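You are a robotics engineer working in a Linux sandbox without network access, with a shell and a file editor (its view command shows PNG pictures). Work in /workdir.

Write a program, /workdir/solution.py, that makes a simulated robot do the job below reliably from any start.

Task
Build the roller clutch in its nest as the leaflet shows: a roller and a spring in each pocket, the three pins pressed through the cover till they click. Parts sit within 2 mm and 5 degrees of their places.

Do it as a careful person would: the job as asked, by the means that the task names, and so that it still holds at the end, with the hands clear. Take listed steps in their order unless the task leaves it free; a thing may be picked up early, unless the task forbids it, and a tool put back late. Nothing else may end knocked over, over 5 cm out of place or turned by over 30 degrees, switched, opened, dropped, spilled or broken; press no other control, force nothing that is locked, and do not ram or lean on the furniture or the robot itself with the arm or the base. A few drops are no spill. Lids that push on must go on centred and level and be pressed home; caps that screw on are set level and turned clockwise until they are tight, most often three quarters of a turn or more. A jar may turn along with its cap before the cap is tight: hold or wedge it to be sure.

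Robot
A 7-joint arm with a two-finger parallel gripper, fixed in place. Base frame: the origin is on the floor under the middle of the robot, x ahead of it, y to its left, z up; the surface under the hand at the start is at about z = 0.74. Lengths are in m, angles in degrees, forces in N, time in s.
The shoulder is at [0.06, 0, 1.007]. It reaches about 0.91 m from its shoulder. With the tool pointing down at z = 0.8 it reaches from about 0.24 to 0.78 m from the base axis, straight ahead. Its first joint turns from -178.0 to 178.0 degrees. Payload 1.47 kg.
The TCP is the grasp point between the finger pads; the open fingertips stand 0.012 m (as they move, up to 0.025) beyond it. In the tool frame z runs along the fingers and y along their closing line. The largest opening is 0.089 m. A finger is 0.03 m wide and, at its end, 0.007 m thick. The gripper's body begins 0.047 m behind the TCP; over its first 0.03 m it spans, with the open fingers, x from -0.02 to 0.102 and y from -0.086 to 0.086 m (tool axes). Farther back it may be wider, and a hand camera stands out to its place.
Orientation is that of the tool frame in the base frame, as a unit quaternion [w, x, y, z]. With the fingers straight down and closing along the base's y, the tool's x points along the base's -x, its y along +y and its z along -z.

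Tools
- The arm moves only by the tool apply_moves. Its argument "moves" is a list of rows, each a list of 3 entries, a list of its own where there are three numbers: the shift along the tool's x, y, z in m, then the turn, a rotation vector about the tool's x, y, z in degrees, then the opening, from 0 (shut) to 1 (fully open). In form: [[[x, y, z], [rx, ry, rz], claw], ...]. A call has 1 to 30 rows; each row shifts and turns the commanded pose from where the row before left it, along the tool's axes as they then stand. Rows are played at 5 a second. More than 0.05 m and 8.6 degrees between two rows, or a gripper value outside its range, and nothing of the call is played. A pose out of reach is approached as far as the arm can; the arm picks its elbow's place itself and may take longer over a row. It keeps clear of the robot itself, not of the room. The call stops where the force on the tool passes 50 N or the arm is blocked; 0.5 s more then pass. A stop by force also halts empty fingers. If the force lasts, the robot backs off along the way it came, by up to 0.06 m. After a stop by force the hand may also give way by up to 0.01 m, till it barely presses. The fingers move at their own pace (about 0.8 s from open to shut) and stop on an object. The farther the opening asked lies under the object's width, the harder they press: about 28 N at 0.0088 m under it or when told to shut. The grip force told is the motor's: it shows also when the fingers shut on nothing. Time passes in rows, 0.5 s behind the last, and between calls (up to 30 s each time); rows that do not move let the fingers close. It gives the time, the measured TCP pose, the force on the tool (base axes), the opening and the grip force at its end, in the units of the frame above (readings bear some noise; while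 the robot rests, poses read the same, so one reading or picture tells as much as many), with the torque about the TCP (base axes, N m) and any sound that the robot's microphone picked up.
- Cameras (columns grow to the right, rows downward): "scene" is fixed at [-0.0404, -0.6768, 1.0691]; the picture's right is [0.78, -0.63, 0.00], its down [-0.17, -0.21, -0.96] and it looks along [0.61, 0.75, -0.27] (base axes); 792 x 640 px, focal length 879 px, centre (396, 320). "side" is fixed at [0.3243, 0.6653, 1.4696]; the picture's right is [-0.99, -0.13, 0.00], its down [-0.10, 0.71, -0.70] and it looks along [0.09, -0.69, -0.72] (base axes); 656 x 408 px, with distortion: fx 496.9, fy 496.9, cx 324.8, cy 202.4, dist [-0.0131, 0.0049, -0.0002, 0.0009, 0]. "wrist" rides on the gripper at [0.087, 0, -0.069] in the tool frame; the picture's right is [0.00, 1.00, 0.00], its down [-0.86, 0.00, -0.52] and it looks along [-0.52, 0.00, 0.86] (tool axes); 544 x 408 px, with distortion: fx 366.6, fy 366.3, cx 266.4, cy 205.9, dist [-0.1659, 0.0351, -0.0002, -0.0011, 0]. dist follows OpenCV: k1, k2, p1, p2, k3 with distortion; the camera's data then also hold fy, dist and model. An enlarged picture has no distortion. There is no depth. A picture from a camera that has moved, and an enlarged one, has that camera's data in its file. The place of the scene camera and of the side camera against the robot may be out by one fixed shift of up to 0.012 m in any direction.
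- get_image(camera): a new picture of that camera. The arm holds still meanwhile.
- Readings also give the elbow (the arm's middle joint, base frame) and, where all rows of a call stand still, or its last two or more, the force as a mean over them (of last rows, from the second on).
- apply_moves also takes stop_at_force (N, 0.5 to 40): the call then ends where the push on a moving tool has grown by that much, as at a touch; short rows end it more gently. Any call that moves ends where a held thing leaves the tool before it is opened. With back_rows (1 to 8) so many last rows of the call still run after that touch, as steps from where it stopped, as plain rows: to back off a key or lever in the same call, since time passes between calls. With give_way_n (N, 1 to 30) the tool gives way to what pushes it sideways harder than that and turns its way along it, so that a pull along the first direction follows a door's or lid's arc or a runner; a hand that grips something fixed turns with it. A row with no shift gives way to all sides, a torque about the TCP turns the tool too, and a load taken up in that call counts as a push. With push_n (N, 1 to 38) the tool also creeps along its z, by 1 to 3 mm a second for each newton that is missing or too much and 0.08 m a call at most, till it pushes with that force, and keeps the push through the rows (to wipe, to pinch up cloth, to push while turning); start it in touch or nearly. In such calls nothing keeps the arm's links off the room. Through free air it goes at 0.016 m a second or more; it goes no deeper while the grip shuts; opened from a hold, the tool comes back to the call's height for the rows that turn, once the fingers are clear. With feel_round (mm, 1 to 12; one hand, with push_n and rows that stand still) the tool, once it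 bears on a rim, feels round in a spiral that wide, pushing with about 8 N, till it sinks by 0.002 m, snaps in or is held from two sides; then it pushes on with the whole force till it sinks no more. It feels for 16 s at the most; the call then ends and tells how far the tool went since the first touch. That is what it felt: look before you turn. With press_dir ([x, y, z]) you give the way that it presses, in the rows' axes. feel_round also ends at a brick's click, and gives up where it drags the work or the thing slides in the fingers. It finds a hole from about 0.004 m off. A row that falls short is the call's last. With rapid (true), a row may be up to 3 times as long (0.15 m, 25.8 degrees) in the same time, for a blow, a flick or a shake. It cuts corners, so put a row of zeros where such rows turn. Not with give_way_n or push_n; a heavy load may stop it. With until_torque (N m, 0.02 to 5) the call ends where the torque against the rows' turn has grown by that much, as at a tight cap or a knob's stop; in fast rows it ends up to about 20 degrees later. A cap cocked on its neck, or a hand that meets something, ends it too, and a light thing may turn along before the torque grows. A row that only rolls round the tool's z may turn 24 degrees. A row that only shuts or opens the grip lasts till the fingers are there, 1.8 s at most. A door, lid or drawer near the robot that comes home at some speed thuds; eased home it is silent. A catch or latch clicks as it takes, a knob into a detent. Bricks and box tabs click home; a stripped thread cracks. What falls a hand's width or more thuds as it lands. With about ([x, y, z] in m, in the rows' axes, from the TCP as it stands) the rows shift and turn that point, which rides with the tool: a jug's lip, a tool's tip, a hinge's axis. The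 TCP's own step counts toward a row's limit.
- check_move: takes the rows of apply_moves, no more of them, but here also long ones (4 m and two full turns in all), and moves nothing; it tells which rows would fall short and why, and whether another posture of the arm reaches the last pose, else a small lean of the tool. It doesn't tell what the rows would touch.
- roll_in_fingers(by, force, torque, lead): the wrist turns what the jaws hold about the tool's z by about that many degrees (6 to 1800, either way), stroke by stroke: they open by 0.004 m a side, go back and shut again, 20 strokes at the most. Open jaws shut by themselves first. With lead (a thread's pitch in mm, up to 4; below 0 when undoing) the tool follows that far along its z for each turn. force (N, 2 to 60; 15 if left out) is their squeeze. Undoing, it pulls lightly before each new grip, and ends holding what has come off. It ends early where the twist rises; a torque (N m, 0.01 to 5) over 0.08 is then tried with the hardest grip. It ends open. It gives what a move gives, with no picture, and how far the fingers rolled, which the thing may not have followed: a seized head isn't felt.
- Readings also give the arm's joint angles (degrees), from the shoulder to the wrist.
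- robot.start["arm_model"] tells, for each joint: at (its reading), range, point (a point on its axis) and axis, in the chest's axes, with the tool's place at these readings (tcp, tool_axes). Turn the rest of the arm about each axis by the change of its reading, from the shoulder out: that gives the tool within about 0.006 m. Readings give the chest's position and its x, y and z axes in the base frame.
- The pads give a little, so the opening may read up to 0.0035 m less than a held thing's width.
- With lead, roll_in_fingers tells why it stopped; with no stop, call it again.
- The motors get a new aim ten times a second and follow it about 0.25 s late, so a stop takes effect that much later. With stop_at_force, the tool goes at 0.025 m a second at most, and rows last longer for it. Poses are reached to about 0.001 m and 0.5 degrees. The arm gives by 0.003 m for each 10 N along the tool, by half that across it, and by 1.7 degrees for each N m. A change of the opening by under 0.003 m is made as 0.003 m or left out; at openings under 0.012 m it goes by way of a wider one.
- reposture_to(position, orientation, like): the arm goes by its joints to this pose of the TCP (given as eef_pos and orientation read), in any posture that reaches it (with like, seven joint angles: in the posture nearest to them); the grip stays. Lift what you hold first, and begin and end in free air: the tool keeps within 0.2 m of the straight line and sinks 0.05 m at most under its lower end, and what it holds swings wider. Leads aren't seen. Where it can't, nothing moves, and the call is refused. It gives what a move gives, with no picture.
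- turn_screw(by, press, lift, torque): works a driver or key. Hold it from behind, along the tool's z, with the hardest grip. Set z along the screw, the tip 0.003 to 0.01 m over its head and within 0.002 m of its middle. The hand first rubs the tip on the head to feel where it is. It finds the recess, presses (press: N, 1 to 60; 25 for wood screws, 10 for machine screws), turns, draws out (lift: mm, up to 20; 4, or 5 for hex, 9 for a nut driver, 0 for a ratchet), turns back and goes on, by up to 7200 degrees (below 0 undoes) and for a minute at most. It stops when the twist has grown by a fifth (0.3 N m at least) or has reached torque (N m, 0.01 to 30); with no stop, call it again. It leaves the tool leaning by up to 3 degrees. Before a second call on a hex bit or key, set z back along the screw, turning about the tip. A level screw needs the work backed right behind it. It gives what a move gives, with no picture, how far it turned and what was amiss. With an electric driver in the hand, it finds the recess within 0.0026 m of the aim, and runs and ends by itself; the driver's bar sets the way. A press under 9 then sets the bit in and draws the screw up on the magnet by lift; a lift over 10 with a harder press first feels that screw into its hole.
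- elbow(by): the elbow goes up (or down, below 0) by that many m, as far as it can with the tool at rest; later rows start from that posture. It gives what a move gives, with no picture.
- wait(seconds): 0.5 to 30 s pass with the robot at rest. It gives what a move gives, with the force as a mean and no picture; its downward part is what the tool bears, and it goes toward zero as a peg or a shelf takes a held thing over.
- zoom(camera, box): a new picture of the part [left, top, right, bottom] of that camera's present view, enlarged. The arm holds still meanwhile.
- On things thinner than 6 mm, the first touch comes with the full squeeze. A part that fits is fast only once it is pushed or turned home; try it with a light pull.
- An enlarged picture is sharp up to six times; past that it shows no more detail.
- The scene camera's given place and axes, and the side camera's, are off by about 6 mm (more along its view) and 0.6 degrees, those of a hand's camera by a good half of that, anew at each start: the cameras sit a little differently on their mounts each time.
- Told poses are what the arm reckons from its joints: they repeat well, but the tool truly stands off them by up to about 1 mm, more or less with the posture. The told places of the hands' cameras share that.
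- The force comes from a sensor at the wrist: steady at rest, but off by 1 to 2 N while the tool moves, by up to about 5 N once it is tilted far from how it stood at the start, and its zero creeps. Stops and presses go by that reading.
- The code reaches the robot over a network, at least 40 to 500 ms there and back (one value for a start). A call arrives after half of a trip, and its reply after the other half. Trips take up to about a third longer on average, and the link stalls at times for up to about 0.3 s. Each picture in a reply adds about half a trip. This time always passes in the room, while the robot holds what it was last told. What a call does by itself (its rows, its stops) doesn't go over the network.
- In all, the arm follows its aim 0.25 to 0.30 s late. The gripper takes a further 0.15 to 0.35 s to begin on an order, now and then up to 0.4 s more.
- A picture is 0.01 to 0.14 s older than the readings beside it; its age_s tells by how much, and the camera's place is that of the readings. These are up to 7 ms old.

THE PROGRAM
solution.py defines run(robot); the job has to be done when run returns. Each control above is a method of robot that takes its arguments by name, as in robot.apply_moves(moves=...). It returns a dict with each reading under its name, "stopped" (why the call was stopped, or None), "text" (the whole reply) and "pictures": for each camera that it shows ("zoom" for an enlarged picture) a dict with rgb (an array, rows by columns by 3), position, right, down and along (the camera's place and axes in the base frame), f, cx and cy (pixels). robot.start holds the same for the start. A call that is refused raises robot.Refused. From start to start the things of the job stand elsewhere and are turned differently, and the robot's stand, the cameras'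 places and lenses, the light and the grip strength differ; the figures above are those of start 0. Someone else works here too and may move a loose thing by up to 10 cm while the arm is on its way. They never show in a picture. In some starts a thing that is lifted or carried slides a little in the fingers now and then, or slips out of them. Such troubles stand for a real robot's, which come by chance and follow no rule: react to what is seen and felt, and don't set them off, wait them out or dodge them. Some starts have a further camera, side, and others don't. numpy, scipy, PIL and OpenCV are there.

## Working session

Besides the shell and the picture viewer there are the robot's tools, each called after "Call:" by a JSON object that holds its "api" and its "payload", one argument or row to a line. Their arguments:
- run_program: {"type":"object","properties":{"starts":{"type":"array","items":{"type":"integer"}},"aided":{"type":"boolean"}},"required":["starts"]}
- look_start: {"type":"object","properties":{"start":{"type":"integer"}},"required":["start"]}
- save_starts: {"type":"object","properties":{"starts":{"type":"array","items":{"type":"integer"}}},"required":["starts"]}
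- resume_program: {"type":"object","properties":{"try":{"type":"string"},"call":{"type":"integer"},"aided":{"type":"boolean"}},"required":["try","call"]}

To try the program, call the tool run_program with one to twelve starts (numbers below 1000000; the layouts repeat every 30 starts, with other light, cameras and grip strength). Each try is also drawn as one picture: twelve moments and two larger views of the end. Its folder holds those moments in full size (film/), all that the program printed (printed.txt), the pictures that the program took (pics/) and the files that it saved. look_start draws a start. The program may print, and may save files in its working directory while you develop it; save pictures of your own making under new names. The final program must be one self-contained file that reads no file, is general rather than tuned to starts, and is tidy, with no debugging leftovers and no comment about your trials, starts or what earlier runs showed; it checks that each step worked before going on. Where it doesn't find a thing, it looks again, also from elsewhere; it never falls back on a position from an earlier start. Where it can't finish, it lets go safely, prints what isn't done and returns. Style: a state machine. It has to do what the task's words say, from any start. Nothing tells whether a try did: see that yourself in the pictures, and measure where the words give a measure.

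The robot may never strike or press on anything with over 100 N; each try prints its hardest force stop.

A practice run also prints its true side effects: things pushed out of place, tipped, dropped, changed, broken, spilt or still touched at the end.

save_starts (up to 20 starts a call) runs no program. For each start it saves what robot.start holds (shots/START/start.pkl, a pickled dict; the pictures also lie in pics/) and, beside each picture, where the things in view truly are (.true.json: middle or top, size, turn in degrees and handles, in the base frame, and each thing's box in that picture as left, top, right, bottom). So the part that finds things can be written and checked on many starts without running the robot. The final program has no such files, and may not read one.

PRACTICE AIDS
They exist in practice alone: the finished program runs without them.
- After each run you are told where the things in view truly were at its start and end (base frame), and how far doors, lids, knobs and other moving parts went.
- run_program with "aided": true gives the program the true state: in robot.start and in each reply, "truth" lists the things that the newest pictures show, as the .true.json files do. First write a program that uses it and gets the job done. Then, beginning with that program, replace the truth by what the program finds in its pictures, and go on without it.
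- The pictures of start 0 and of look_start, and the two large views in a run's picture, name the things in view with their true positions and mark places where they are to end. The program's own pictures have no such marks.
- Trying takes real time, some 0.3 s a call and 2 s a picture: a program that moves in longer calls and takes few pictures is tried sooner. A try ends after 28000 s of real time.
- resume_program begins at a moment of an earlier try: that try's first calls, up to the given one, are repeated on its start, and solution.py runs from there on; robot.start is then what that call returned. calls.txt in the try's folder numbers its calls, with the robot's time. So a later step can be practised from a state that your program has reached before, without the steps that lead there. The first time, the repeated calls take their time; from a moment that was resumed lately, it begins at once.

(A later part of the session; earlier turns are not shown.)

Call:
{"api": "run_program", "payload": {
  "starts": [34,37,40,43,51,58],
  "aided": true
}}

```text
start 34: the program ran to its end; ended at 1089 s after 815 calls; force stops 0; side effects: none; picture: runs/025_start34/film.png
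truly, at the start (base frame, m): clutch roller middle [0.661, 0.273, 0.749], turned 1.0 degrees; accordion spring middle [0.676, 0.373, 0.749], turned 168.0 degrees; clutch roller middle [0.393, 0.366, 0.749], turned 83.0 degrees; accordion spring middle [0.459, 0.352, 0.749], turned 157.0 degrees; clutch roller middle [0.719, 0.223, 0.749], turned 40.0 degrees; accordion spring middle [0.425, 0.253, 0.749], turned 46.0 degrees; clutch roller middle [0.433, 0.017, 0.749], turned 105.0 degrees; accordion spring middle [0.679, 0.473, 0.749], turned -27.0 degrees; clutch roller middle [0.413, 0.084, 0.749], turned -149.0 degrees; accordion spring middle [0.495, 0.426, 0.749], turned 33.0 degrees; clutch roller middle [0.614, 0.482, 0.749], turned -52.0 degrees; accordion spring middle [0.648, 0.314, 0.749], turned 138.0 degrees; bronze thrust ring middle [0.754, -0.158, 0.744], turned 149.0 degrees; inner race middle [0.508, -0.228, 0.757], turned -127.0 degrees; clutch cover middle [0.621, 0.006, 0.748], turned -73.0 degrees; locking pin middle [0.549, -0.09, 0.752], turned -106.0 degrees
truly, at the end (base frame, m): clutch roller middle [0.661, 0.273, 0.749], turned 1.0 degrees; accordion spring middle [0.676, 0.373, 0.749], turned 168.0 degrees; clutch roller middle [0.393, 0.366, 0.749], turned 83.0 degrees; accordion spring middle [0.459, 0.352, 0.749], turned 157.0 degrees; clutch roller middle [0.719, 0.223, 0.749], turned 40.0 degrees; accordion spring middle [0.425, 0.253, 0.749], turned 46.0 degrees; clutch roller middle [0.433, 0.017, 0.749], turned 105.0 degrees; accordion spring middle [0.679, 0.473, 0.749], turned -27.0 degrees; clutch roller middle [0.413, 0.084, 0.749], turned -149.0 degrees; accordion spring middle [0.495, 0.426, 0.749], turned 33.0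 degrees; clutch roller middle [0.614, 0.482, 0.749], turned -52.0 degrees; accordion spring middle [0.648, 0.314, 0.749], turned 138.0 degrees; bronze thrust ring middle [0.568, 0.17, 0.76], turned -172.0 degrees; inner race middle [0.567, 0.167, 0.794], turned -82.0 degrees; clutch cover middle [0.621, 0.006, 0.748], turned -73.0 degrees; locking pin middle [0.549, -0.09, 0.752], turned -106.0 degrees
carry: the part slipped out of the fingers
approach: the race is not where it was seen
carry: the part slipped out of the fingers
approach: the race cannot be grasped where it is
approach: the race cannot be grasped where it is
No race can be found and fetched.
Not done: race, roller, roller, roller, roller, roller, roller, spring, spring, spring, spring, spring, spring, cover, pin, pin, pin

start 37: the program ran to its end; ended at 451 s after 324 calls; force stops 0; side effects: none; picture: runs/025_start37/film.png
truly, at the start (base frame, m): clutch roller middle [0.731, 0.231, 0.749], turned 139.0 degrees; accordion spring middle [0.64, 0.233, 0.749], turned -103.0 degrees; clutch roller middle [0.475, -0.119, 0.749], turned 55.0 degrees; accordion spring middle [0.452, 0.123, 0.749], turned 22.0 degrees; clutch roller middle [0.689, 0.283, 0.749], turned 39.0 degrees; accordion spring middle [0.489, 0.344, 0.749], turned -1.0 degrees; clutch roller middle [0.389, 0.184, 0.749], turned 109.0 degrees; accordion spring middle [0.662, 0.329, 0.749], turned 72.0 degrees; clutch roller middle [0.808, 0.311, 0.749], turned -82.0 degrees; accordion spring middle [0.437, 0.077, 0.749], turned 164.0 degrees; clutch roller middle [0.658, 0.204, 0.746], turned -107.0 degrees; accordion spring middle [0.588, 0.12, 0.749], turned 103.0 degrees; bronze thrust ring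 middle [0.695, 0.126, 0.744], turned -146.0 degrees; inner race middle [0.453, -0.193, 0.757], turned -125.0 degrees; clutch cover middle [0.645, -0.16, 0.748], turned -153.0 degrees; locking pin middle [0.415, -0.032, 0.752], turned -133.0 degrees
truly, at the end (base frame, m): clutch roller middle [0.731, 0.231, 0.749], turned 139.0 degrees; accordion spring middle [0.64, 0.233, 0.749], turned -103.0 degrees; clutch roller middle [0.475, -0.119, 0.749], turned 55.0 degrees; accordion spring middle [0.452, 0.123, 0.749], turned 22.0 degrees; clutch roller middle [0.689, 0.283, 0.749], turned 39.0 degrees; accordion spring middle [0.489, 0.344, 0.749], turned -1.0 degrees; clutch roller middle [0.389, 0.184, 0.749], turned 109.0 degrees; accordion spring middle [0.662, 0.329, 0.749], turned 72.0 degrees; clutch roller middle [0.808, 0.311, 0.749], turned -82.0 degrees; accordion spring middle [0.437, 0.077, 0.749], turned 164.0 degrees; clutch roller middle [0.658, 0.204, 0.746], turned -107.0 degrees; accordion spring middle [0.588, 0.12, 0.749], turned 103.0 degrees; bronze thrust ring middle [0.567, 0.02, 0.76], turned -165.0 degrees; inner race middle [0.569, 0.02, 0.781], turned -98.0 degrees; clutch cover middle [0.568, 0.02, 0.793], turned -90.0 degrees; locking pin middle [0.415, -0.032, 0.752], turned -133.0 degrees
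carry: the part slipped out of the fingers
carry: the part slipped out of the fingers
carry: the part slipped out of the fingers
Not done: pin, pin, pin

start 40: the program ran to its end; ended at 1045 s after 592 calls; force stops 0; side effects: none; picture: runs/025_start40/film.png
truly, at the start (base frame, m): clutch roller middle [0.48, 0.153, 0.749], turned -168.0 degrees; accordion spring middle [0.377, 0.29, 0.749], turned 101.0 degrees; clutch roller middle [0.716, 0.412, 0.749], turned 12.0 degrees; accordion spring middle [0.724, 0.294, 0.749], turned -54.0 degrees; clutch roller middle [0.677, 0.222, 0.749], turned 144.0 degrees; accordion spring middle [0.738, 0.469, 0.749], turned 92.0 degrees; clutch roller middle [0.3, 0.409, 0.749], turned 2.0 degrees; accordion spring middle [0.456, 0.333, 0.749], turned 167.0 degrees; clutch roller middle [0.417, 0.216, 0.749], turned 21.0 degrees; accordion spring middle [0.672, 0.314, 0.749], turned -154.0 degrees; clutch roller middle [0.411, 0.463, 0.749], turned -150.0 degrees; accordion spring middle [0.693, 0.375, 0.749], turned 127.0 degrees; bronze thrust ring middle [0.421, 0.078, 0.744], turned -106.0 degrees; inner race middle [0.818, 0.018, 0.757], turned 63.0 degrees; clutch cover middle [0.595, 0.078, 0.748], turned 5.0 degrees; locking pin middle [0.673, 0.066, 0.752], turned 94.0 degrees
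truly, at the end (base frame, m): clutch roller middle [0.48, 0.153, 0.749], turned -168.0 degrees; accordion spring middle [0.377, 0.29, 0.749], turned 101.0 degrees; clutch roller middle [0.716, 0.412, 0.749], turned 12.0 degrees; accordion spring middle [0.724, 0.294, 0.749], turned -54.0 degrees; clutch roller middle [0.677, 0.222, 0.749], turned 144.0 degrees; accordion spring middle [0.738, 0.469, 0.749], turned 92.0 degrees; clutch roller middle [0.3, 0.409, 0.749], turned 2.0 degrees; accordion spring middle [0.456, 0.333, 0.749], turned 167.0 degrees; clutch roller middle [0.417, 0.216, 0.749], turned 21.0 degrees; accordion spring middle [0.672, 0.314, 0.749], turned -154.0 degrees; clutch roller middle [0.411, 0.463, 0.749], turned -150.0 degrees; accordion spring middle [0.693, 0.375, 0.749], turned 127.0 degrees; bronze thrust ring middle [0.568, 0.27, 0.76], turned -147.0 degrees; inner race middle [0.568, 0.267, 0.793], turned 41.0 degrees; clutch cover middle [0.595, 0.078, 0.748], turned 5.0 degrees; locking pin middle [0.673, 0.066, 0.752], turned 94.0 degrees
carry: the part slipped out of the fingers
carry: the part slipped out of the fingers
No race can be found and fetched.
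Not done: race, roller, roller, roller, roller, roller, roller, spring, spring, spring, spring, spring, spring, cover, pin, pin, pin

start 43: the program ran to its end; ended at 1075 s after 675 calls; force stops 0; side effects: none; picture: runs/025_start43/film.png
truly, at the start (base frame, m): clutch roller middle [0.502, 0.073, 0.749], turned 90.0 degrees; accordion spring middle [0.711, 0.443, 0.749], turned 9.0 degrees; clutch roller middle [0.78, 0.37, 0.749], turned 93.0 degrees; accordion spring middle [0.426, 0.391, 0.749], turned -51.0 degrees; clutch roller middle [0.477, 0.113, 0.749], turned -25.0 degrees; accordion spring middle [0.725, 0.185, 0.749], turned 43.0 degrees; clutch roller middle [0.655, 0.377, 0.746], turned 79.0 degrees; accordion spring middle [0.663, 0.316, 0.749], turned 12.0 degrees; clutch roller middle [0.625, 0.113, 0.749], turned -25.0 degrees; accordion spring middle [0.666, 0.139, 0.749], turned 33.0 degrees; clutch roller middle [0.605, 0.536, 0.749], turned 10.0 degrees; accordion spring middle [0.473, 0.333, 0.749], turned -115.0 degrees; bronze thrust ring middle [0.719, 0.302, 0.744], turned -71.0 degrees; inner race middle [0.725, -0.178, 0.757], turned 143.0 degrees; clutch cover middle [0.617, 0.007, 0.748], turned 164.0 degrees; locking pin middle [0.429, 0.036, 0.752], turned 174.0 degrees
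truly, at the end (base frame, m): clutch roller middle [0.502, 0.073, 0.749], turned 90.0 degrees; accordion spring middle [0.711, 0.443, 0.749], turned 9.0 degrees; clutch roller middle [0.78, 0.37, 0.749], turned 93.0 degrees; accordion spring middle [0.426, 0.391, 0.749], turned -51.0 degrees; clutch roller middle [0.477, 0.113, 0.749], turned -25.0 degrees; accordion spring middle [0.725, 0.185, 0.749], turned 43.0 degrees; clutch roller middle [0.655, 0.377, 0.746], turned 79.0 degrees; accordion spring middle [0.663, 0.316, 0.749], turned 12.0 degrees; clutch roller middle [0.625, 0.114, 0.749], turned -25.0 degrees; accordion spring middle [0.669, 0.144, 0.749], turned 32.0 degrees; clutch roller middle [0.605, 0.536, 0.749], turned 10.0 degrees; accordion spring middle [0.473, 0.333, 0.749], turned -115.0 degrees; bronze thrust ring middle [0.568, 0.22, 0.76], turned -94.0 degrees; inner race middle [0.568, 0.22, 0.781], turned 175.0 degrees; clutch cover middle [0.574, 0.206, 0.803], turned 153.0 degrees; locking pin middle [0.429, 0.036, 0.752], turned 174.0 degrees
carry: the part slipped out of the fingers
carry: the part slipped out of the fingers
carry: the part slipped out of the fingers
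No cover can be found and fetched.
Not done: cover, pin, pin, pin

start 51: the program ran to its end; ended at 1362 s after 779 calls; force stops 0; side effects: none; picture: runs/025_start51/film.png
truly, at the start (base frame, m): clutch roller middle [0.495, 0.061, 0.749], turned -14.0 degrees; accordion spring middle [0.679, 0.151, 0.749], turned 144.0 degrees; clutch roller middle [0.468, 0.143, 0.749], turned 45.0 degrees; accordion spring middle [0.414, 0.195, 0.749], turned 98.0 degrees; clutch roller middle [0.747, 0.206, 0.749], turned -2.0 degrees; accordion spring middle [0.743, 0.351, 0.749], turned 105.0 degrees; clutch roller middle [0.545, 0.488, 0.749], turned -179.0 degrees; accordion spring middle [0.481, 0.193, 0.749], turned -146.0 degrees; clutch roller middle [0.688, 0.342, 0.749], turned 160.0 degrees; accordion spring middle [0.49, 0.331, 0.749], turned -125.0 degrees; clutch roller middle [0.73, 0.292, 0.749], turned -29.0 degrees; accordion spring middle [0.527, 0.261, 0.744], turned 139.0 degrees; bronze thrust ring middle [0.402, 0.128, 0.744], turned -118.0 degrees; inner race middle [0.422, -0.136, 0.757], turned -89.0 degrees; clutch cover middle [0.697, 0.018, 0.748], turned 11.0 degrees; locking pin middle [0.579, 0.082, 0.752], turned -125.0 degrees
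truly, at the end (base frame, m): clutch roller middle [0.495, 0.061, 0.749], turned -14.0 degrees; accordion spring middle [0.679, 0.151, 0.749], turned 144.0 degrees; clutch roller middle [0.468, 0.143, 0.749], turned 45.0 degrees; accordion spring middle [0.414, 0.195, 0.749], turned 98.0 degrees; clutch roller middle [0.747, 0.206, 0.749], turned -2.0 degrees; accordion spring middle [0.743, 0.351, 0.749], turned 105.0 degrees; clutch roller middle [0.545, 0.488, 0.749], turned -179.0 degrees; accordion spring middle [0.481, 0.193, 0.749], turned -146.0 degrees; clutch roller middle [0.688, 0.342, 0.749], turned 160.0 degrees; accordion spring middle [0.49, 0.331, 0.749], turned -125.0 degrees; clutch roller middle [0.73, 0.292, 0.749], turned -29.0 degrees; accordion spring middle [0.527, 0.261, 0.744], turned 139.0 degrees; bronze thrust ring middle [0.568, 0.17, 0.76], turned -124.0 degrees; inner race middle [0.569, 0.17, 0.781], turned 117.0 degrees; clutch cover middle [0.574, 0.167, 0.803], turned 32.0 degrees; locking pin middle [0.625, 0.036, 0.745], turned 1.0 degrees
carry: the part slipped out of the fingers
carry: the part slipped out of the fingers
carry: the part slipped out of the fingers
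No cover can be found and fetched.
Not done: cover, pin, pin, pin

start 58: the program ran to its end; ended at 636 s after 460 calls; force stops 0; side effects: none; picture: runs/025_start58/film.png
truly, at the start (base frame, m): clutch roller middle [0.5, 0.189, 0.749], turned 16.0 degrees; accordion spring middle [0.385, 0.264, 0.749], turned 32.0 degrees; clutch roller middle [0.638, 0.014, 0.749], turned 69.0 degrees; accordion spring middle [0.415, 0.23, 0.749], turned 75.0 degrees; clutch roller middle [0.617, -0.072, 0.749], turned -64.0 degrees; accordion spring middle [0.422, 0.348, 0.749], turned -1.0 degrees; clutch roller middle [0.75, 0.365, 0.749], turned -49.0 degrees; accordion spring middle [0.726, 0.205, 0.749], turned -140.0 degrees; clutch roller middle [0.475, 0.34, 0.749], turned -170.0 degrees; accordion spring middle [0.783, 0.433, 0.749], turned -52.0 degrees; clutch roller middle [0.707, -0.001, 0.749], turned -54.0 degrees; accordion spring middle [0.546, 0.457, 0.749], turned 76.0 degrees; bronze thrust ring middle [0.738, -0.102, 0.744], turned 149.0 degrees; inner race middle [0.637, -0.319, 0.757], turned -27.0 degrees; clutch cover middle [0.781, -0.219, 0.748], turned 149.0 degrees; locking pin middle [0.609, -0.038, 0.752], turned -21.0 degrees
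truly, at the end (base frame, m): clutch roller middle [0.5, 0.189, 0.749], turned 16.0 degrees; accordion spring middle [0.385, 0.264, 0.749], turned 32.0 degrees; clutch roller middle [0.357, -0.107, 0.746], turned -49.0 degrees; accordion spring middle [0.415, 0.23, 0.749], turned 75.0 degrees; clutch roller middle [0.617, -0.072, 0.749], turned -64.0 degrees; accordion spring middle [0.422, 0.348, 0.749], turned -1.0 degrees; clutch roller middle [0.75, 0.365, 0.749], turned -49.0 degrees; accordion spring middle [0.726, 0.205, 0.749], turned -140.0 degrees; clutch roller middle [0.475, 0.34, 0.749], turned -170.0 degrees; accordion spring middle [0.783, 0.433, 0.749], turned -52.0 degrees; clutch roller middle [0.708, -0.001, 0.749], turned -51.0 degrees; accordion spring middle [0.546, 0.457, 0.749], turned 76.0 degrees; bronze thrust ring middle [0.618, 0.12, 0.76], turned -135.0 degrees; inner race middle [0.619, 0.12, 0.781], turned -111.0 degrees; clutch cover middle [0.619, 0.119, 0.793], turned 151.0 degrees; locking pin middle [0.539, -0.093, 0.745], turned -162.0 degrees
carry: the part slipped out of the fingers
carry: the part slipped out of the fingers
carry: the part slipped out of the fingers
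carry: the part slipped out of the fingers
Not done: pin, pin, pin
```

```bash
cd /workdir && ls && wc -l src/*.py && python3 dev/sum.py 025 | head -120
```

```text
__pycache__
build.sh
dev
mont.py
pics
runs
shots
solution.py
src
src_v1
src_v2
src_v3
src_v4
src_v5
src_v6
start0
summ.py
summ2.py
   95 src/a_head.py
  112 src/b_shapes.py
  180 src/c_vision.py
  216 src/d_arm.py
  172 src/e_find.py
  250 src/f_map.py
  233 src/g_plan.py
  612 src/h_job.py
 1870 total
== 025_start34 cpu 481 MB 374 done 1 clock 1088.7
  
  !ring0#78 carry the part slipped* 
  !race1#149 approach the race is not where it was seen 
  !race1#219 carry the part slipped* [stray race [566.8 167.8 58.5] y-120 t21 s0.34] [MISSED race [567 167 54 ] r3 y-82 0 t23] [unseen race1#288] x2 [stray race [566.9 167.9 58.7] y-120 t22 s0.33] [MISSED race [567 167 54 ] r3 y-82 0 t23] [unseen race1#352] 
  !race1#352 approach the race cannot be grasped where it is [stray race [566.8 167.8 58.5] y-120 t21 s0.35] [MISSED race [567 167 54 ] r3 y-82 0 t23] [stray race [566.8 167.9 58.4] y-120 t21 s0.34] [MISSED race [567 167 54 ] r3 y-82 0 t23] [stray race [566.8 167.8 58.5] y-120 t21 s0.34] [MISSED race [567 167 54 ] r3 y-82 0 t23] [unseen race1#548] 
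  !race1#548 approach the race cannot be grasped where it is [stray race [566.8 167.8 58.4] y-120 t21 s0.33] [MISSED race [567 167 54 ] r3 y-82 0 t23] [unseen race1#609] [stray race [566.9 167.7 58.6] y-120 t21 s0.34] [MISSED race [567 167 54 ] r3 y-82 0 t23] [unseen race1#681] [stray race [566.9 167.8 58.4] y-120 t21 s0.34] [MISSED race [567 167 54 ] r3 y-82 0 t23] [unseen race1#741] [stray race [566.9 167.8 58.4] y-120 t21 s0.34] [MISSED race [567 167 54 ] r3 y-82 0 t23] [unseen race1#810] 
  t | yaw | snaps 0
== 025_start37 cpu 110 MB 379 done 15 clock 450.4
  
  !ring0#78 carry the part slipped* [stray ring [598.9 39.1 47.1] y-0 t0 s0.46] 
  !race1#180 carry the part slipped* 
  !cover14#249 carry the part slipped* 
  t | yaw 0.3(-38) | snaps 0
== 025_start40 cpu 387 MB 355 done 1 clock 1045.2
  
  !ring0#76 carry the part slipped* [shift race1 p20] 
  !race1#186 carry the part slipped* [MISSED race [568 267 53 ] r4 y41 0 t14] [unseen race1#240] [MISSED race [568 267 53 ] r4 y41 0 t14] [unseen race1#305] x2 [MISSED race [568 267 53 ] r4 y41 0 t14] [stray race [568. 265.4 52.1] y0 t0 s0.30] [MISSED race [568 267 53 ] r4 y41 0 t14] [unseen race1#424] [MISSED race [568 267 53 ] r4 y41 0 t14] x3 [unseen race1#587] 
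  t | yaw | snaps 0
== 025_start43 cpu 356 MB 364 done 14 clock 1074.8
  [shift ring0 p10] 
  !ring0#93 carry the part slipped* 
  !race1#170 carry the part slipped* 
  !cover14#256 carry the part slipped* [MISSED cover [574 206 63 ] r15 y153 0 t16] x7 
  t | yaw | snaps 0
== 025_start51 cpu 487 MB 374 done 14 clock 1361.6
  
  !ring0#77 carry the part slipped* [stray ring [550.4 165.9 47.4] y0 t3 s0.52] 
  !race1#175 carry the part slipped* [MISSED race [593 31 24 ] r141 y161 0 t90] [MISSED cover [697 18 8 ] r199 y11 0 t0] [unseen race1#236] [erect race1 p63] [slid race1#315 x-12.7 z4.6 r-25 s0.52 true[-5.8 -0.9 1.5] t27] 
  !cover14#353 carry the part slipped* [MISSED cover [574 167 63 ] r7 y32 0 t13] x2 [MISSED spring [490 331 9 ] r179 y-125 0 t0] [MISSED cover [574 167 63 ] r7 y32 0 t13] x3 [MISSED spring [527 261 4 ] r100 y139 0 t90] [MISSED cover [574 167 63 ] r7 y32 0 t13] x2 
  t | yaw | snaps 0
== 025_start58 cpu 158 MB 371 done 15 clock 636.2
  
  !ring0#77 carry the part slipped* 
  !ring0#156 carry the part slipped 
  !race1#245 carry the part slipped* [stray race [624.7 105.2 60. ] y90 t24 s0.55] [erect race1 p-9] [shift cover14 p20] 
  !cover14#377 carry the part slipped* 
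  t | yaw 0.8(-37) | snaps 0
```

```bash
cd /workdir && cat src/a_head.py src/b_shapes.py src/c_vision.py
```

```text
"""Builds the roller clutch in its nest: ring, race, six rollers, six springs, cover, three pins.

Everything is found with the wrist camera, by laying edge models of the parts over its pictures.
Lengths are in mm and angles in degrees; z is counted from the bench top.
"""
from copy import copy
from dataclasses import dataclass
from functools import lru_cache
from itertools import product

import cv2
import numpy as np
from scipy import ndimage
from scipy.optimize import least_squares
from scipy.spatial.transform import Rotation

ROUGH_BENCH = np.array([0.0, 0.0, 740.0])
SHOULDER = np.array([60.0, 0.0, 267.0])
UP = np.array([0.0, 0.0, 1.0])


# ---------------------------------------------------------------- geometry

def vec(*values):
    return np.array(values, float)


def turn(x=0.0, y=0.0, z=0.0):
    """Rotation matrix of a rotation vector."""
    return cv2.Rodrigues(np.radians(vec(x, y, z)))[0]


def wrap(angle, period=360.0):
    return (angle + period / 2) % period - period / 2


def heading(v):
    return np.degrees(np.arctan2(v[1], v[0]))


def toward(angle):
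    return vec(np.cos(np.radians(angle)), np.sin(np.radians(angle)), 0)


def apart(a, b):
    """Distance in the plane of the bench."""
    return np.hypot(a[0] - b[0], a[1] - b[1])


class Pose:
    """A rigid placement; `a @ b` chains two of them and `a(points)` maps points."""

    def __init__(self, p=(0, 0, 0), axes=np.eye(3)):
        self.p, self.axes = np.array(p, float), axes

    def __call__(self, points):
        return np.asarray(points, float) @ self.axes.T + self.p

    def __matmul__(self, other):
        return Pose(self(other.p), self.axes @ other.axes)

    def inverse(self):
        return Pose(-self.p @ self.axes, self.axes.T)

    def shifted(self, by):
        return Pose(self.p + by, self.axes)

    @property
    def yaw(self):
        return heading(self.axes[:, 0])

    @property
    def tilt(self):
        return np.degrees(np.arccos(np.clip(self.axes[2, 2], -1, 1)))


def tool_pose(p, yaw, pitch=0.0, roll=0.0):
    """Fingers down, camera side toward `yaw`; a positive pitch swings the fingertips that way."""
    return Pose(p, turn(z=yaw) @ turn(y=-pitch) @ turn(x=180 + roll))


def tool_angles(pose):
    """Yaw, pitch and roll as `tool_pose` takes them."""
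    axes = pose.axes
    return pose.yaw, np.degrees(np.arcsin(axes[2, 0])), np.degrees(np.arctan2(-axes[2, 1], -axes[2, 2]))


def bearing(p):
    return heading(p - SHOULDER)


def around_shoulder(radius, angle, z):
    return vec(SHOULDER[0], SHOULDER[1], z) + radius * toward(angle)


# ---------------------------------------------------------------- models of the parts

def circle(radius, z, centre=(0, 0), count=None):
    """Points on a level circle, each followed by its tangent."""
    a = np.linspace(0, 2 * np.pi, count or int(16 + 2 * radius), endpoint=False)
    return np.c_[centre[0] + radius * np.cos(a), centre[1] + radius * np.sin(a), z + 0 * a, -np.sin(a), np.cos(a), 0 * a]


def line(a, b):
    """Points on a straight edge, each followed by its tangent."""
    a, b = vec(*a), vec(*b)
    length = np.linalg.norm(b - a)
    t = np.linspace(0, 1, int(length / 1.5) + 3)[1:-1, None]
    return np.c_[a + t * (b - a), np.tile((b - a) / length, (len(t), 1))]


class Shape:
    """A solid swept round its z axis, with the edges that it shows in a picture."""
    RAY = vec(0.5, 1, 2, 3.5, 5.5, 8, 11, 15, 20, 26, 33, 42)

    def __init__(self, profile, edges, walls=()):
        self.edges, self.walls = np.vstack(edges), walls
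        self.radius, self.height = np.max(profile, axis=0)
        self.middle = vec(0, 0, self.height / 2)
        self.hull = np.vstack([circle(r, z, count=24)[:, :3] for r, z in profile])
        solid = np.zeros((int(self.height * 10) + 5, int(self.radius * 10) + 5), np.uint8)
        cv2.fillPoly(solid, [np.int32(np.array(profile) * 10)], 1)
        solid[0] = 0
        self.solid = cv2.erode(solid, np.ones((5, 5), np.uint8)) > 0

    def radial(self, points):
        return np.hypot(points[..., 0], points[..., 1])

    def outline(self, eye):
        """The edges seen from `eye` (in the part's frame), flanks of round walls included."""
        edges = [self.edges]
        for radius, low, high in self.walls:
            if np.hypot(*eye[:2]) > 2 * radius:
                spread = np.degrees(np.arccos(radius / np.hypot(*eye[:2])))
                for side in (-spread, spread):
                    foot = radius * toward(heading(eye) + side)
                    edges.append(line(foot + low * UP, foot + high * UP))
        edges = np.vstack(edges)
        sight = eye - edges[:, :3]
        sight /= np.linalg.norm(sight, axis=1, keepdims=True)
        probes = edges[:, None, :3] + sight[:, None] * self.RAY[:, None]
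        rows = np.clip(probes[..., 2] * 10, 0, self.solid.shape[0] - 1).astype(int)
        columns = np.clip(self.radial(probes) * 10, 0, self.solid.shape[1] - 1).astype(int)
        end_on = np.abs((sight * edges[:, 3:]).sum(1)) > 0.97
        return edges[~self.solid[rows, columns].any(1) & ~end_on]


class SpringShape(Shape):
    """The folded strip fills a prism whose long faces are slightly slanted."""
    HALF_LENGTH, HALF_WIDTH, SLANT, HEIGHT = 5.36, 3.84, -0.113, 19.0

    def __init__(self, end_only=False):
        a, b, h = self.HALF_LENGTH, self.HALF_WIDTH, self.HEIGHT
        corners = [(x, y + self.SLANT * x) for x, y in ((a, b), (-a, b), (-a, -b), (a, -b))]
        edges = []
        for first, second in zip(corners, corners[1:] + corners[:1]):
            edges.append(line((*first, h), (*second, h)))
            if not end_only:
                edges += [line((*first, 0), (*second, 0)), line((*first, 0), (*first, h))]
        super().__init__([(0, 0), (a, 0), (a, h), (0, h)], edges)
        self.hull = np.array(list(product((-5.25, 5.25), (-4.35, 4.35), (0, h))))

    def radial(self, points):
        across = np.abs(points[..., 1] - self.SLANT * points[..., 0]) * self.HALF_LENGTH / self.HALF_WIDTH
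        return np.maximum(np.abs(points[..., 0]), across)


def turned(profile, rims, walls, more=()):
    return Shape(profile, [circle(*rim) for rim in rims] + list(more), walls)


HOUSING_TOP, POCKET_FLOOR, RING_SEAT, PLATE_TOP, COVER_PLATE = 44.0, 24.0, 16.0, 12.0, 6.0
PIN_CIRCLE, FIRST_HOLE, SPRING_PLACE, POCKET_END = 42.17, -22.05, 11.0, 15.85


def housing_shape():
    pocket = [(25, -7.29), (37.4, -7.29), (38.03, 6.55), (36.97, 16.65), (24.21, 16.65), (24.21, 9)]
    rim = np.vstack([line((*a, HOUSING_TOP), (*b, HOUSING_TOP)) for a, b in zip(pocket, pocket[1:])])
    pockets = [(rim.reshape(-1, 3) @ turn(z=60 * k).T).reshape(-1, 6) for k in range(6)]
    holes = [circle(3.9, HOUSING_TOP, PIN_CIRCLE * toward(FIRST_HOLE + 120 * k)) for k in range(3)]
    profile = [(25, PLATE_TOP), (50, PLATE_TOP), (50, HOUSING_TOP), (25, HOUSING_TOP)]
    return turned(profile, [(49.75, HOUSING_TOP)], [], pockets + holes)


COVER_PROFILE = [(21.3, 0), (50.5, 0), (50.5, 5.4), (50, 6), (47, 6), (47, 5), (37, 5), (37, 6), (28.3, 6), (28.3, 16.3),
                 (27.6, 17), (22, 17), (21.3, 16.3)]
COVER_HOLES = [circle(radius, z, PIN_CIRCLE * toward(angle), count)
               for (radius, z, count), angle in product(((3.35, 5.3, 30), (4.2, 6, 15)), (0, 120, 240))]
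SHAPES = {
    "housing": housing_shape(),
    "ring": turned([(17, 0), (24, 0), (24, 7.4), (23.4, 8), (17.6, 8), (17, 7.4)],
                   [(23.4, 8), (17.6, 8), (24, 7.4), (17, 7.4), (24, 0.5)], []),
    "race": turned([(17, 0), (24, 0), (24, 19.4), (23.4, 20), (21, 20), (21, 32.5), (19.5, 34), (17.8, 34), (17, 33.2)],
                   [(19.5, 34), (17.8, 34), (21, 32.5), (17, 33.2), (23.4, 20), (24, 0.5), (23.3, 0), (17.8, 0)],
                   [(24, 1, 19), (21, 21, 32)]),
    "cover": turned(COVER_PROFILE, [(50, 6), (27.6, 17), (22, 17)], [], COVER_HOLES),
    "cover holes": turned(COVER_PROFILE, [], [], COVER_HOLES),
    "roller": turned([(0, 0), (5.2, 0), (6, 0.8), (6, 18.2), (5.2, 19), (0, 19)],
                     [(5.2, 19), (6, 18.2), (6, 0.8), (5.2, 0)], [(6, 1, 18)]),
    "spring": SpringShape(),
    "spring end": SpringShape(end_only=True),
    "roller end": turned([(0, 18), (6, 18), (5.2, 19), (0, 19)], [], [], [circle(5.2, 19, count=60)]),
    "pin": turned([(0, 0), (2.4, 0), (3, 0.6), (3, 16), (6, 16), (6, 24), (5, 25), (0, 25)],
                  [(5, 25), (6, 24), (6, 16), (3, 0.6)], [(6, 16, 24), (3, 1, 16)]),
}


# ---------------------------------------------------------------- pictures and model fitting

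def camera_mount():
    along = vec(-0.517, 0, 0.856) / np.hypot(0.517, 0.856)
    return Pose((87.0, 0, -69.3), np.c_[(0, 1, 0), np.cross(along, (0, 1, 0)), along])


MOUNT = camera_mount()
CELL, CORNER, CELLS = 2.0, vec(120, -900), (450, 900)      # the map of the bench
GRID = np.dstack([*(np.indices(CELLS) * CELL + CORNER[:, None, None]), np.zeros(CELLS)])


class View:
    """An enlarged wrist picture with its camera's place and its edges."""

    def __init__(self, picture, mount_error, origin=ROUGH_BENCH):
        axes = Rotation.from_matrix(np.c_[picture["right"], picture["down"], picture["along"]]).as_matrix()
        self.told = Pose(1000 * vec(*picture["position"]) - origin, axes)
        self.camera = self.told @ mount_error
        self.f, self.centre = picture["f"], vec(picture["cx"], picture["cy"]) - 0.5
        self.rgb = np.asarray(picture["rgb"])
        self.size = vec(*self.rgb.shape[1::-1])
        self.hidden = np.zeros(self.rgb.shape[:2], np.uint8)
        red, green, blue = cv2.split(np.log(cv2.GaussianBlur(self.rgb.astype(np.float32), (0, 0), 2) + 3))
        self.hue, self.light = np.float16(np.dstack([green - (red + blue) / 2, blue - red])), np.float16(green)
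        image = 4000 * cv2.GaussianBlur(np.log(self.rgb.astype(np.float32) + 40), (0, 0), 0.9)
        gx, gy = (cv2.Sobel(image, -1, a, 1 - a, scale=1 / 8) for a in (1, 0))
        strongest = (gx ** 2 + gy ** 2).argmax(2)[..., None]
        gx, gy = (np.take_along_axis(g, strongest, 2)[..., 0] for g in (gx, gy))
        slope = np.hypot(gx, gy)
        self.faint = max(3.5 * float(np.median(slope)), 24)
        self.even = (slope < max(120, 2.5 * self.faint)) & (self.rgb.max(2) < 254)
        scaled = [np.clip(g * 100 / self.faint, -20000, 20000).astype(np.int16) for g in (gx, gy)]
        self.edge = cv2.Canny(*scaled, 100, 200, L2gradient=True) > 0
        self.image, self.normal, self.fields = np.int16(image), np.float16(np.arctan2(gy, gx)), {}

    @property
    def tool(self):
        return self.told @ MOUNT.inverse()

    def project(self, points):
        q = (points - self.camera.p) @ self.camera.axes
        return q[..., :2] / np.maximum(q[..., 2:], 1) * self.f + self.centre

    def onto_level(self, pixels, z):
        rays = np.c_[(pixels - self.centre) / self.f, np.ones(len(pixels))] @ self.camera.axes.T
        return self.camera.p + rays * (z - self.camera.p[2]) / np.minimum(rays[:, 2:], -0.05)

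    def on_map(self, image, z):
        """An image of this picture's size, laid on that level of the map."""
        lens = np.array([(self.f, 0, self.centre[0]), (0, self.f, self.centre[1]), (0, 0, 1)])
        plane = np.c_[(0, CELL, 0), (CELL, 0, 0), GRID[0, 0] + z * UP - self.camera.p]
        flags = cv2.INTER_NEAREST | cv2.WARP_INVERSE_MAP
        return cv2.warpPerspective(image, lens @ self.camera.axes.T @ plane, CELLS[::-1], flags=flags)

    def laid_flat(self, mask, z, margin=3):
        """The cells of the map where a mask of this picture falls on that level."""
        inside = np.zeros_like(self.hidden)
        inside[margin:-margin, margin:-margin] = (mask & (self.hidden == 0))[margin:-margin, margin:-margin]
        return self.on_map(inside, z) > 0

    def scale(self, point):
        """Pixels for each mm at that point."""
        return self.f / max((point - self.camera.p) @ self.camera.axes[:, 2], 1)

    def shows(self, pixels, margin=3):
        inside = ((pixels > margin) & (pixels < self.size - 1 - margin)).all(-1)
        return inside & (self.lookup(self.hidden, pixels) == 0)

    def lookup(self, image, pixels):
        at = np.clip(np.rint(pixels), 0, self.size - 1).astype(int)
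        return image[at[..., 1], at[..., 0]]

    def copy(self):
        twin = copy(self)
        twin.hidden = self.hidden.copy()
        return twin

    def hide(self, points):
        """Leaves out what lies behind the convex body with these corners."""
        ahead = points[(points - self.camera.p) @ self.camera.axes[:, 2] > 10]
        if len(ahead):
            cv2.fillConvexPoly(self.hidden, cv2.convexHull(np.int32(self.project(ahead))), 1)
            self.edge, self.fields = self.edge & (self.hidden == 0), {}

    def field(self, blur):
        """Edge directions (as doubled angles, in hundredths), spread over `blur` pixels."""
        blur = round(max(blur, 1))
        if blur not in self.fields:
            angle = 2 * np.float32(self.normal)
            spread = cv2.GaussianBlur(np.dstack([np.cos(angle), np.sin(angle)]) * self.edge[..., None], (0, 0), blur) * 2.5 * blur
            self.fields[blur] = np.int8(100 * spread / np.maximum(np.linalg.norm(spread, axis=2, keepdims=True), 1))
        return self.fields[blur]

    def trace(self, shape, pose):
        """Where the model's edges fall in the picture: points in space, pixels and normals."""
        edges = shape.outline(pose.inverse()(self.camera.p))
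        points = pose(edges[:, :3])
        pixels = self.project(points)
        along = self.project(points + 0.01 * edges[:, 3:] @ pose.axes.T) - pixels
        normals = along[:, ::-1] * (1, -1) / np.linalg.norm(along, axis=1, keepdims=True)
        keep = self.shows(pixels)
        return points[keep], pixels[keep], normals[keep]

    def nearest_edges(self, pixels, normals, reach):
        """How far along each normal the picture's edge lies (pixels), and how clear it is (0 to 1)."""
        stride = max(0.5, reach / 12)
        steps = np.arange(-np.ceil(reach / stride) - 2, np.ceil(reach / stride) + 2.5) * stride
        across = pixels[:, None] + normals[:, None] * steps[:, None]
        profile = 0.0
        for side in (-1.5, 0, 1.5):
            at = (across + side * (normals[:, ::-1] * (1, -1))[:, None]).astype(np.float32)
            profile = profile + cv2.remap(self.image, at, None, cv2.INTER_LINEAR, borderMode=cv2.BORDER_REPLICATE)
        slope = np.abs(profile[:, 2:] - profile[:, :-2]).max(2) / (6 * stride * self.faint)
        before, here, after, steps = slope[:, :-2], slope[:, 1:-1], slope[:, 2:], steps[2:-2]
        merit = ((here > before) & (here >= after)) * np.minimum(here, 4) * np.exp(-(steps / reach) ** 2)
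        best = np.arange(len(pixels)), merit.argmax(1)
        bend = np.minimum(before[best] - 2 * here[best] + after[best], -1e-6)
        offset = steps[best[1]] + stride * np.clip((before[best] - after[best]) / (2 * bend), -0.5, 0.5)
        skew = np.cos(self.lookup(self.normal, pixels + normals * offset[:, None]) - np.arctan2(*normals.T[::-1]))
        return offset, (merit[best] > 0) * np.clip(here[best] - 0.6, 0, 1) * (np.abs(skew) > 0.85)


def slide(views, shape, pose, reach, stride=1.0):
    """Tries all level shifts within `reach`; gives the best pose and how well its edges agree."""
    steps = np.arange(-reach, reach + 0.01, stride)
    shifts = np.array([(x, y, 0) for x in steps for y in steps])
    total, count = np.zeros(len(shifts)), 20
    for view in views:
        points, pixels, normals = view.trace(shape, pose)
        middle = pose(shape.middle)
        moved = pixels + (view.project(middle + shifts) - view.project(middle))[:, None]
        doubled = np.c_[normals[:, 0] ** 2 - normals[:, 1] ** 2, 2 * normals[:, 0] * normals[:, 1]]
        total += np.einsum("snk,nk->s", view.lookup(view.field(0.8 * stride * view.scale(middle)), moved), doubled)
        count += len(points)
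    return pose.shifted(shifts[total.argmax()]), total.max() / count / 100


LEVEL = vec(5, 5, 0, 0, 0, 20)
STANDING = vec(5, 5, 2, 0, 0, 20)
FREE = vec(5, 5, 3, 15, 15, 20)


def fit(views, shape, pose, play=LEVEL, reach=1.6, frame=np.eye(3)):
    """Draws a model onto the edges of the pictures; gives its pose and the share of its edges found.

    `play` tells how far it may shift along and turn about the axes of `frame`.
    """
    moved, score = np.zeros(6), 0.0
    for span in (reach, reach, 0.6 * reach, 0.6, 0.4, 0.3, 0.3):
        middle = pose(shape.middle)
        rows, gaps, weights, found = [], [], [], []
        for view in views:
            points, pixels, normals = view.trace(shape, pose)
            if len(points) == 0:
                continue
            scale = view.scale(middle)
            window = max(span * scale, 1.5)
            offset, clear = view.nearest_edges(pixels, normals, window)
            pull = np.stack([((view.project(points + 0.01 * axis) - pixels) * normals).sum(1) * 100 for axis in frame.T], 1)
            rows.append(np.c_[pull, np.radians(np.cross((points - middle) @ frame, pull))] * play / scale)
            gaps.append(offset / scale)
            weights.append(clear / (1 + (2.5 * offset / window) ** 2))
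            found.append(clear * np.exp(-(offset / max(0.25 * scale, 1.0)) ** 2))
        if not rows:
            return pose, 0.0
        rows, gaps, weights, found = map(np.concatenate, (rows, gaps, weights, found))
        step = np.linalg.solve(rows.T * weights @ rows + 0.5 * np.eye(6), rows.T * weights @ gaps - 0.5 * moved)
        moved += step
        spin = turn(*frame @ (step * play)[3:])
        pose = Pose(middle + spin @ (pose.p - middle) + frame @ (step * play)[:3], spin @ pose.axes)
        score = found.sum() / (len(found) + 10)
    return pose, score


def match(view, shape, pose, reach, play):
    """The pose within `reach` of that one which fits the picture best, and its score."""
    return fit([view], shape, slide([view], shape, pose, reach, 0.5)[0], play, 0.8)
```

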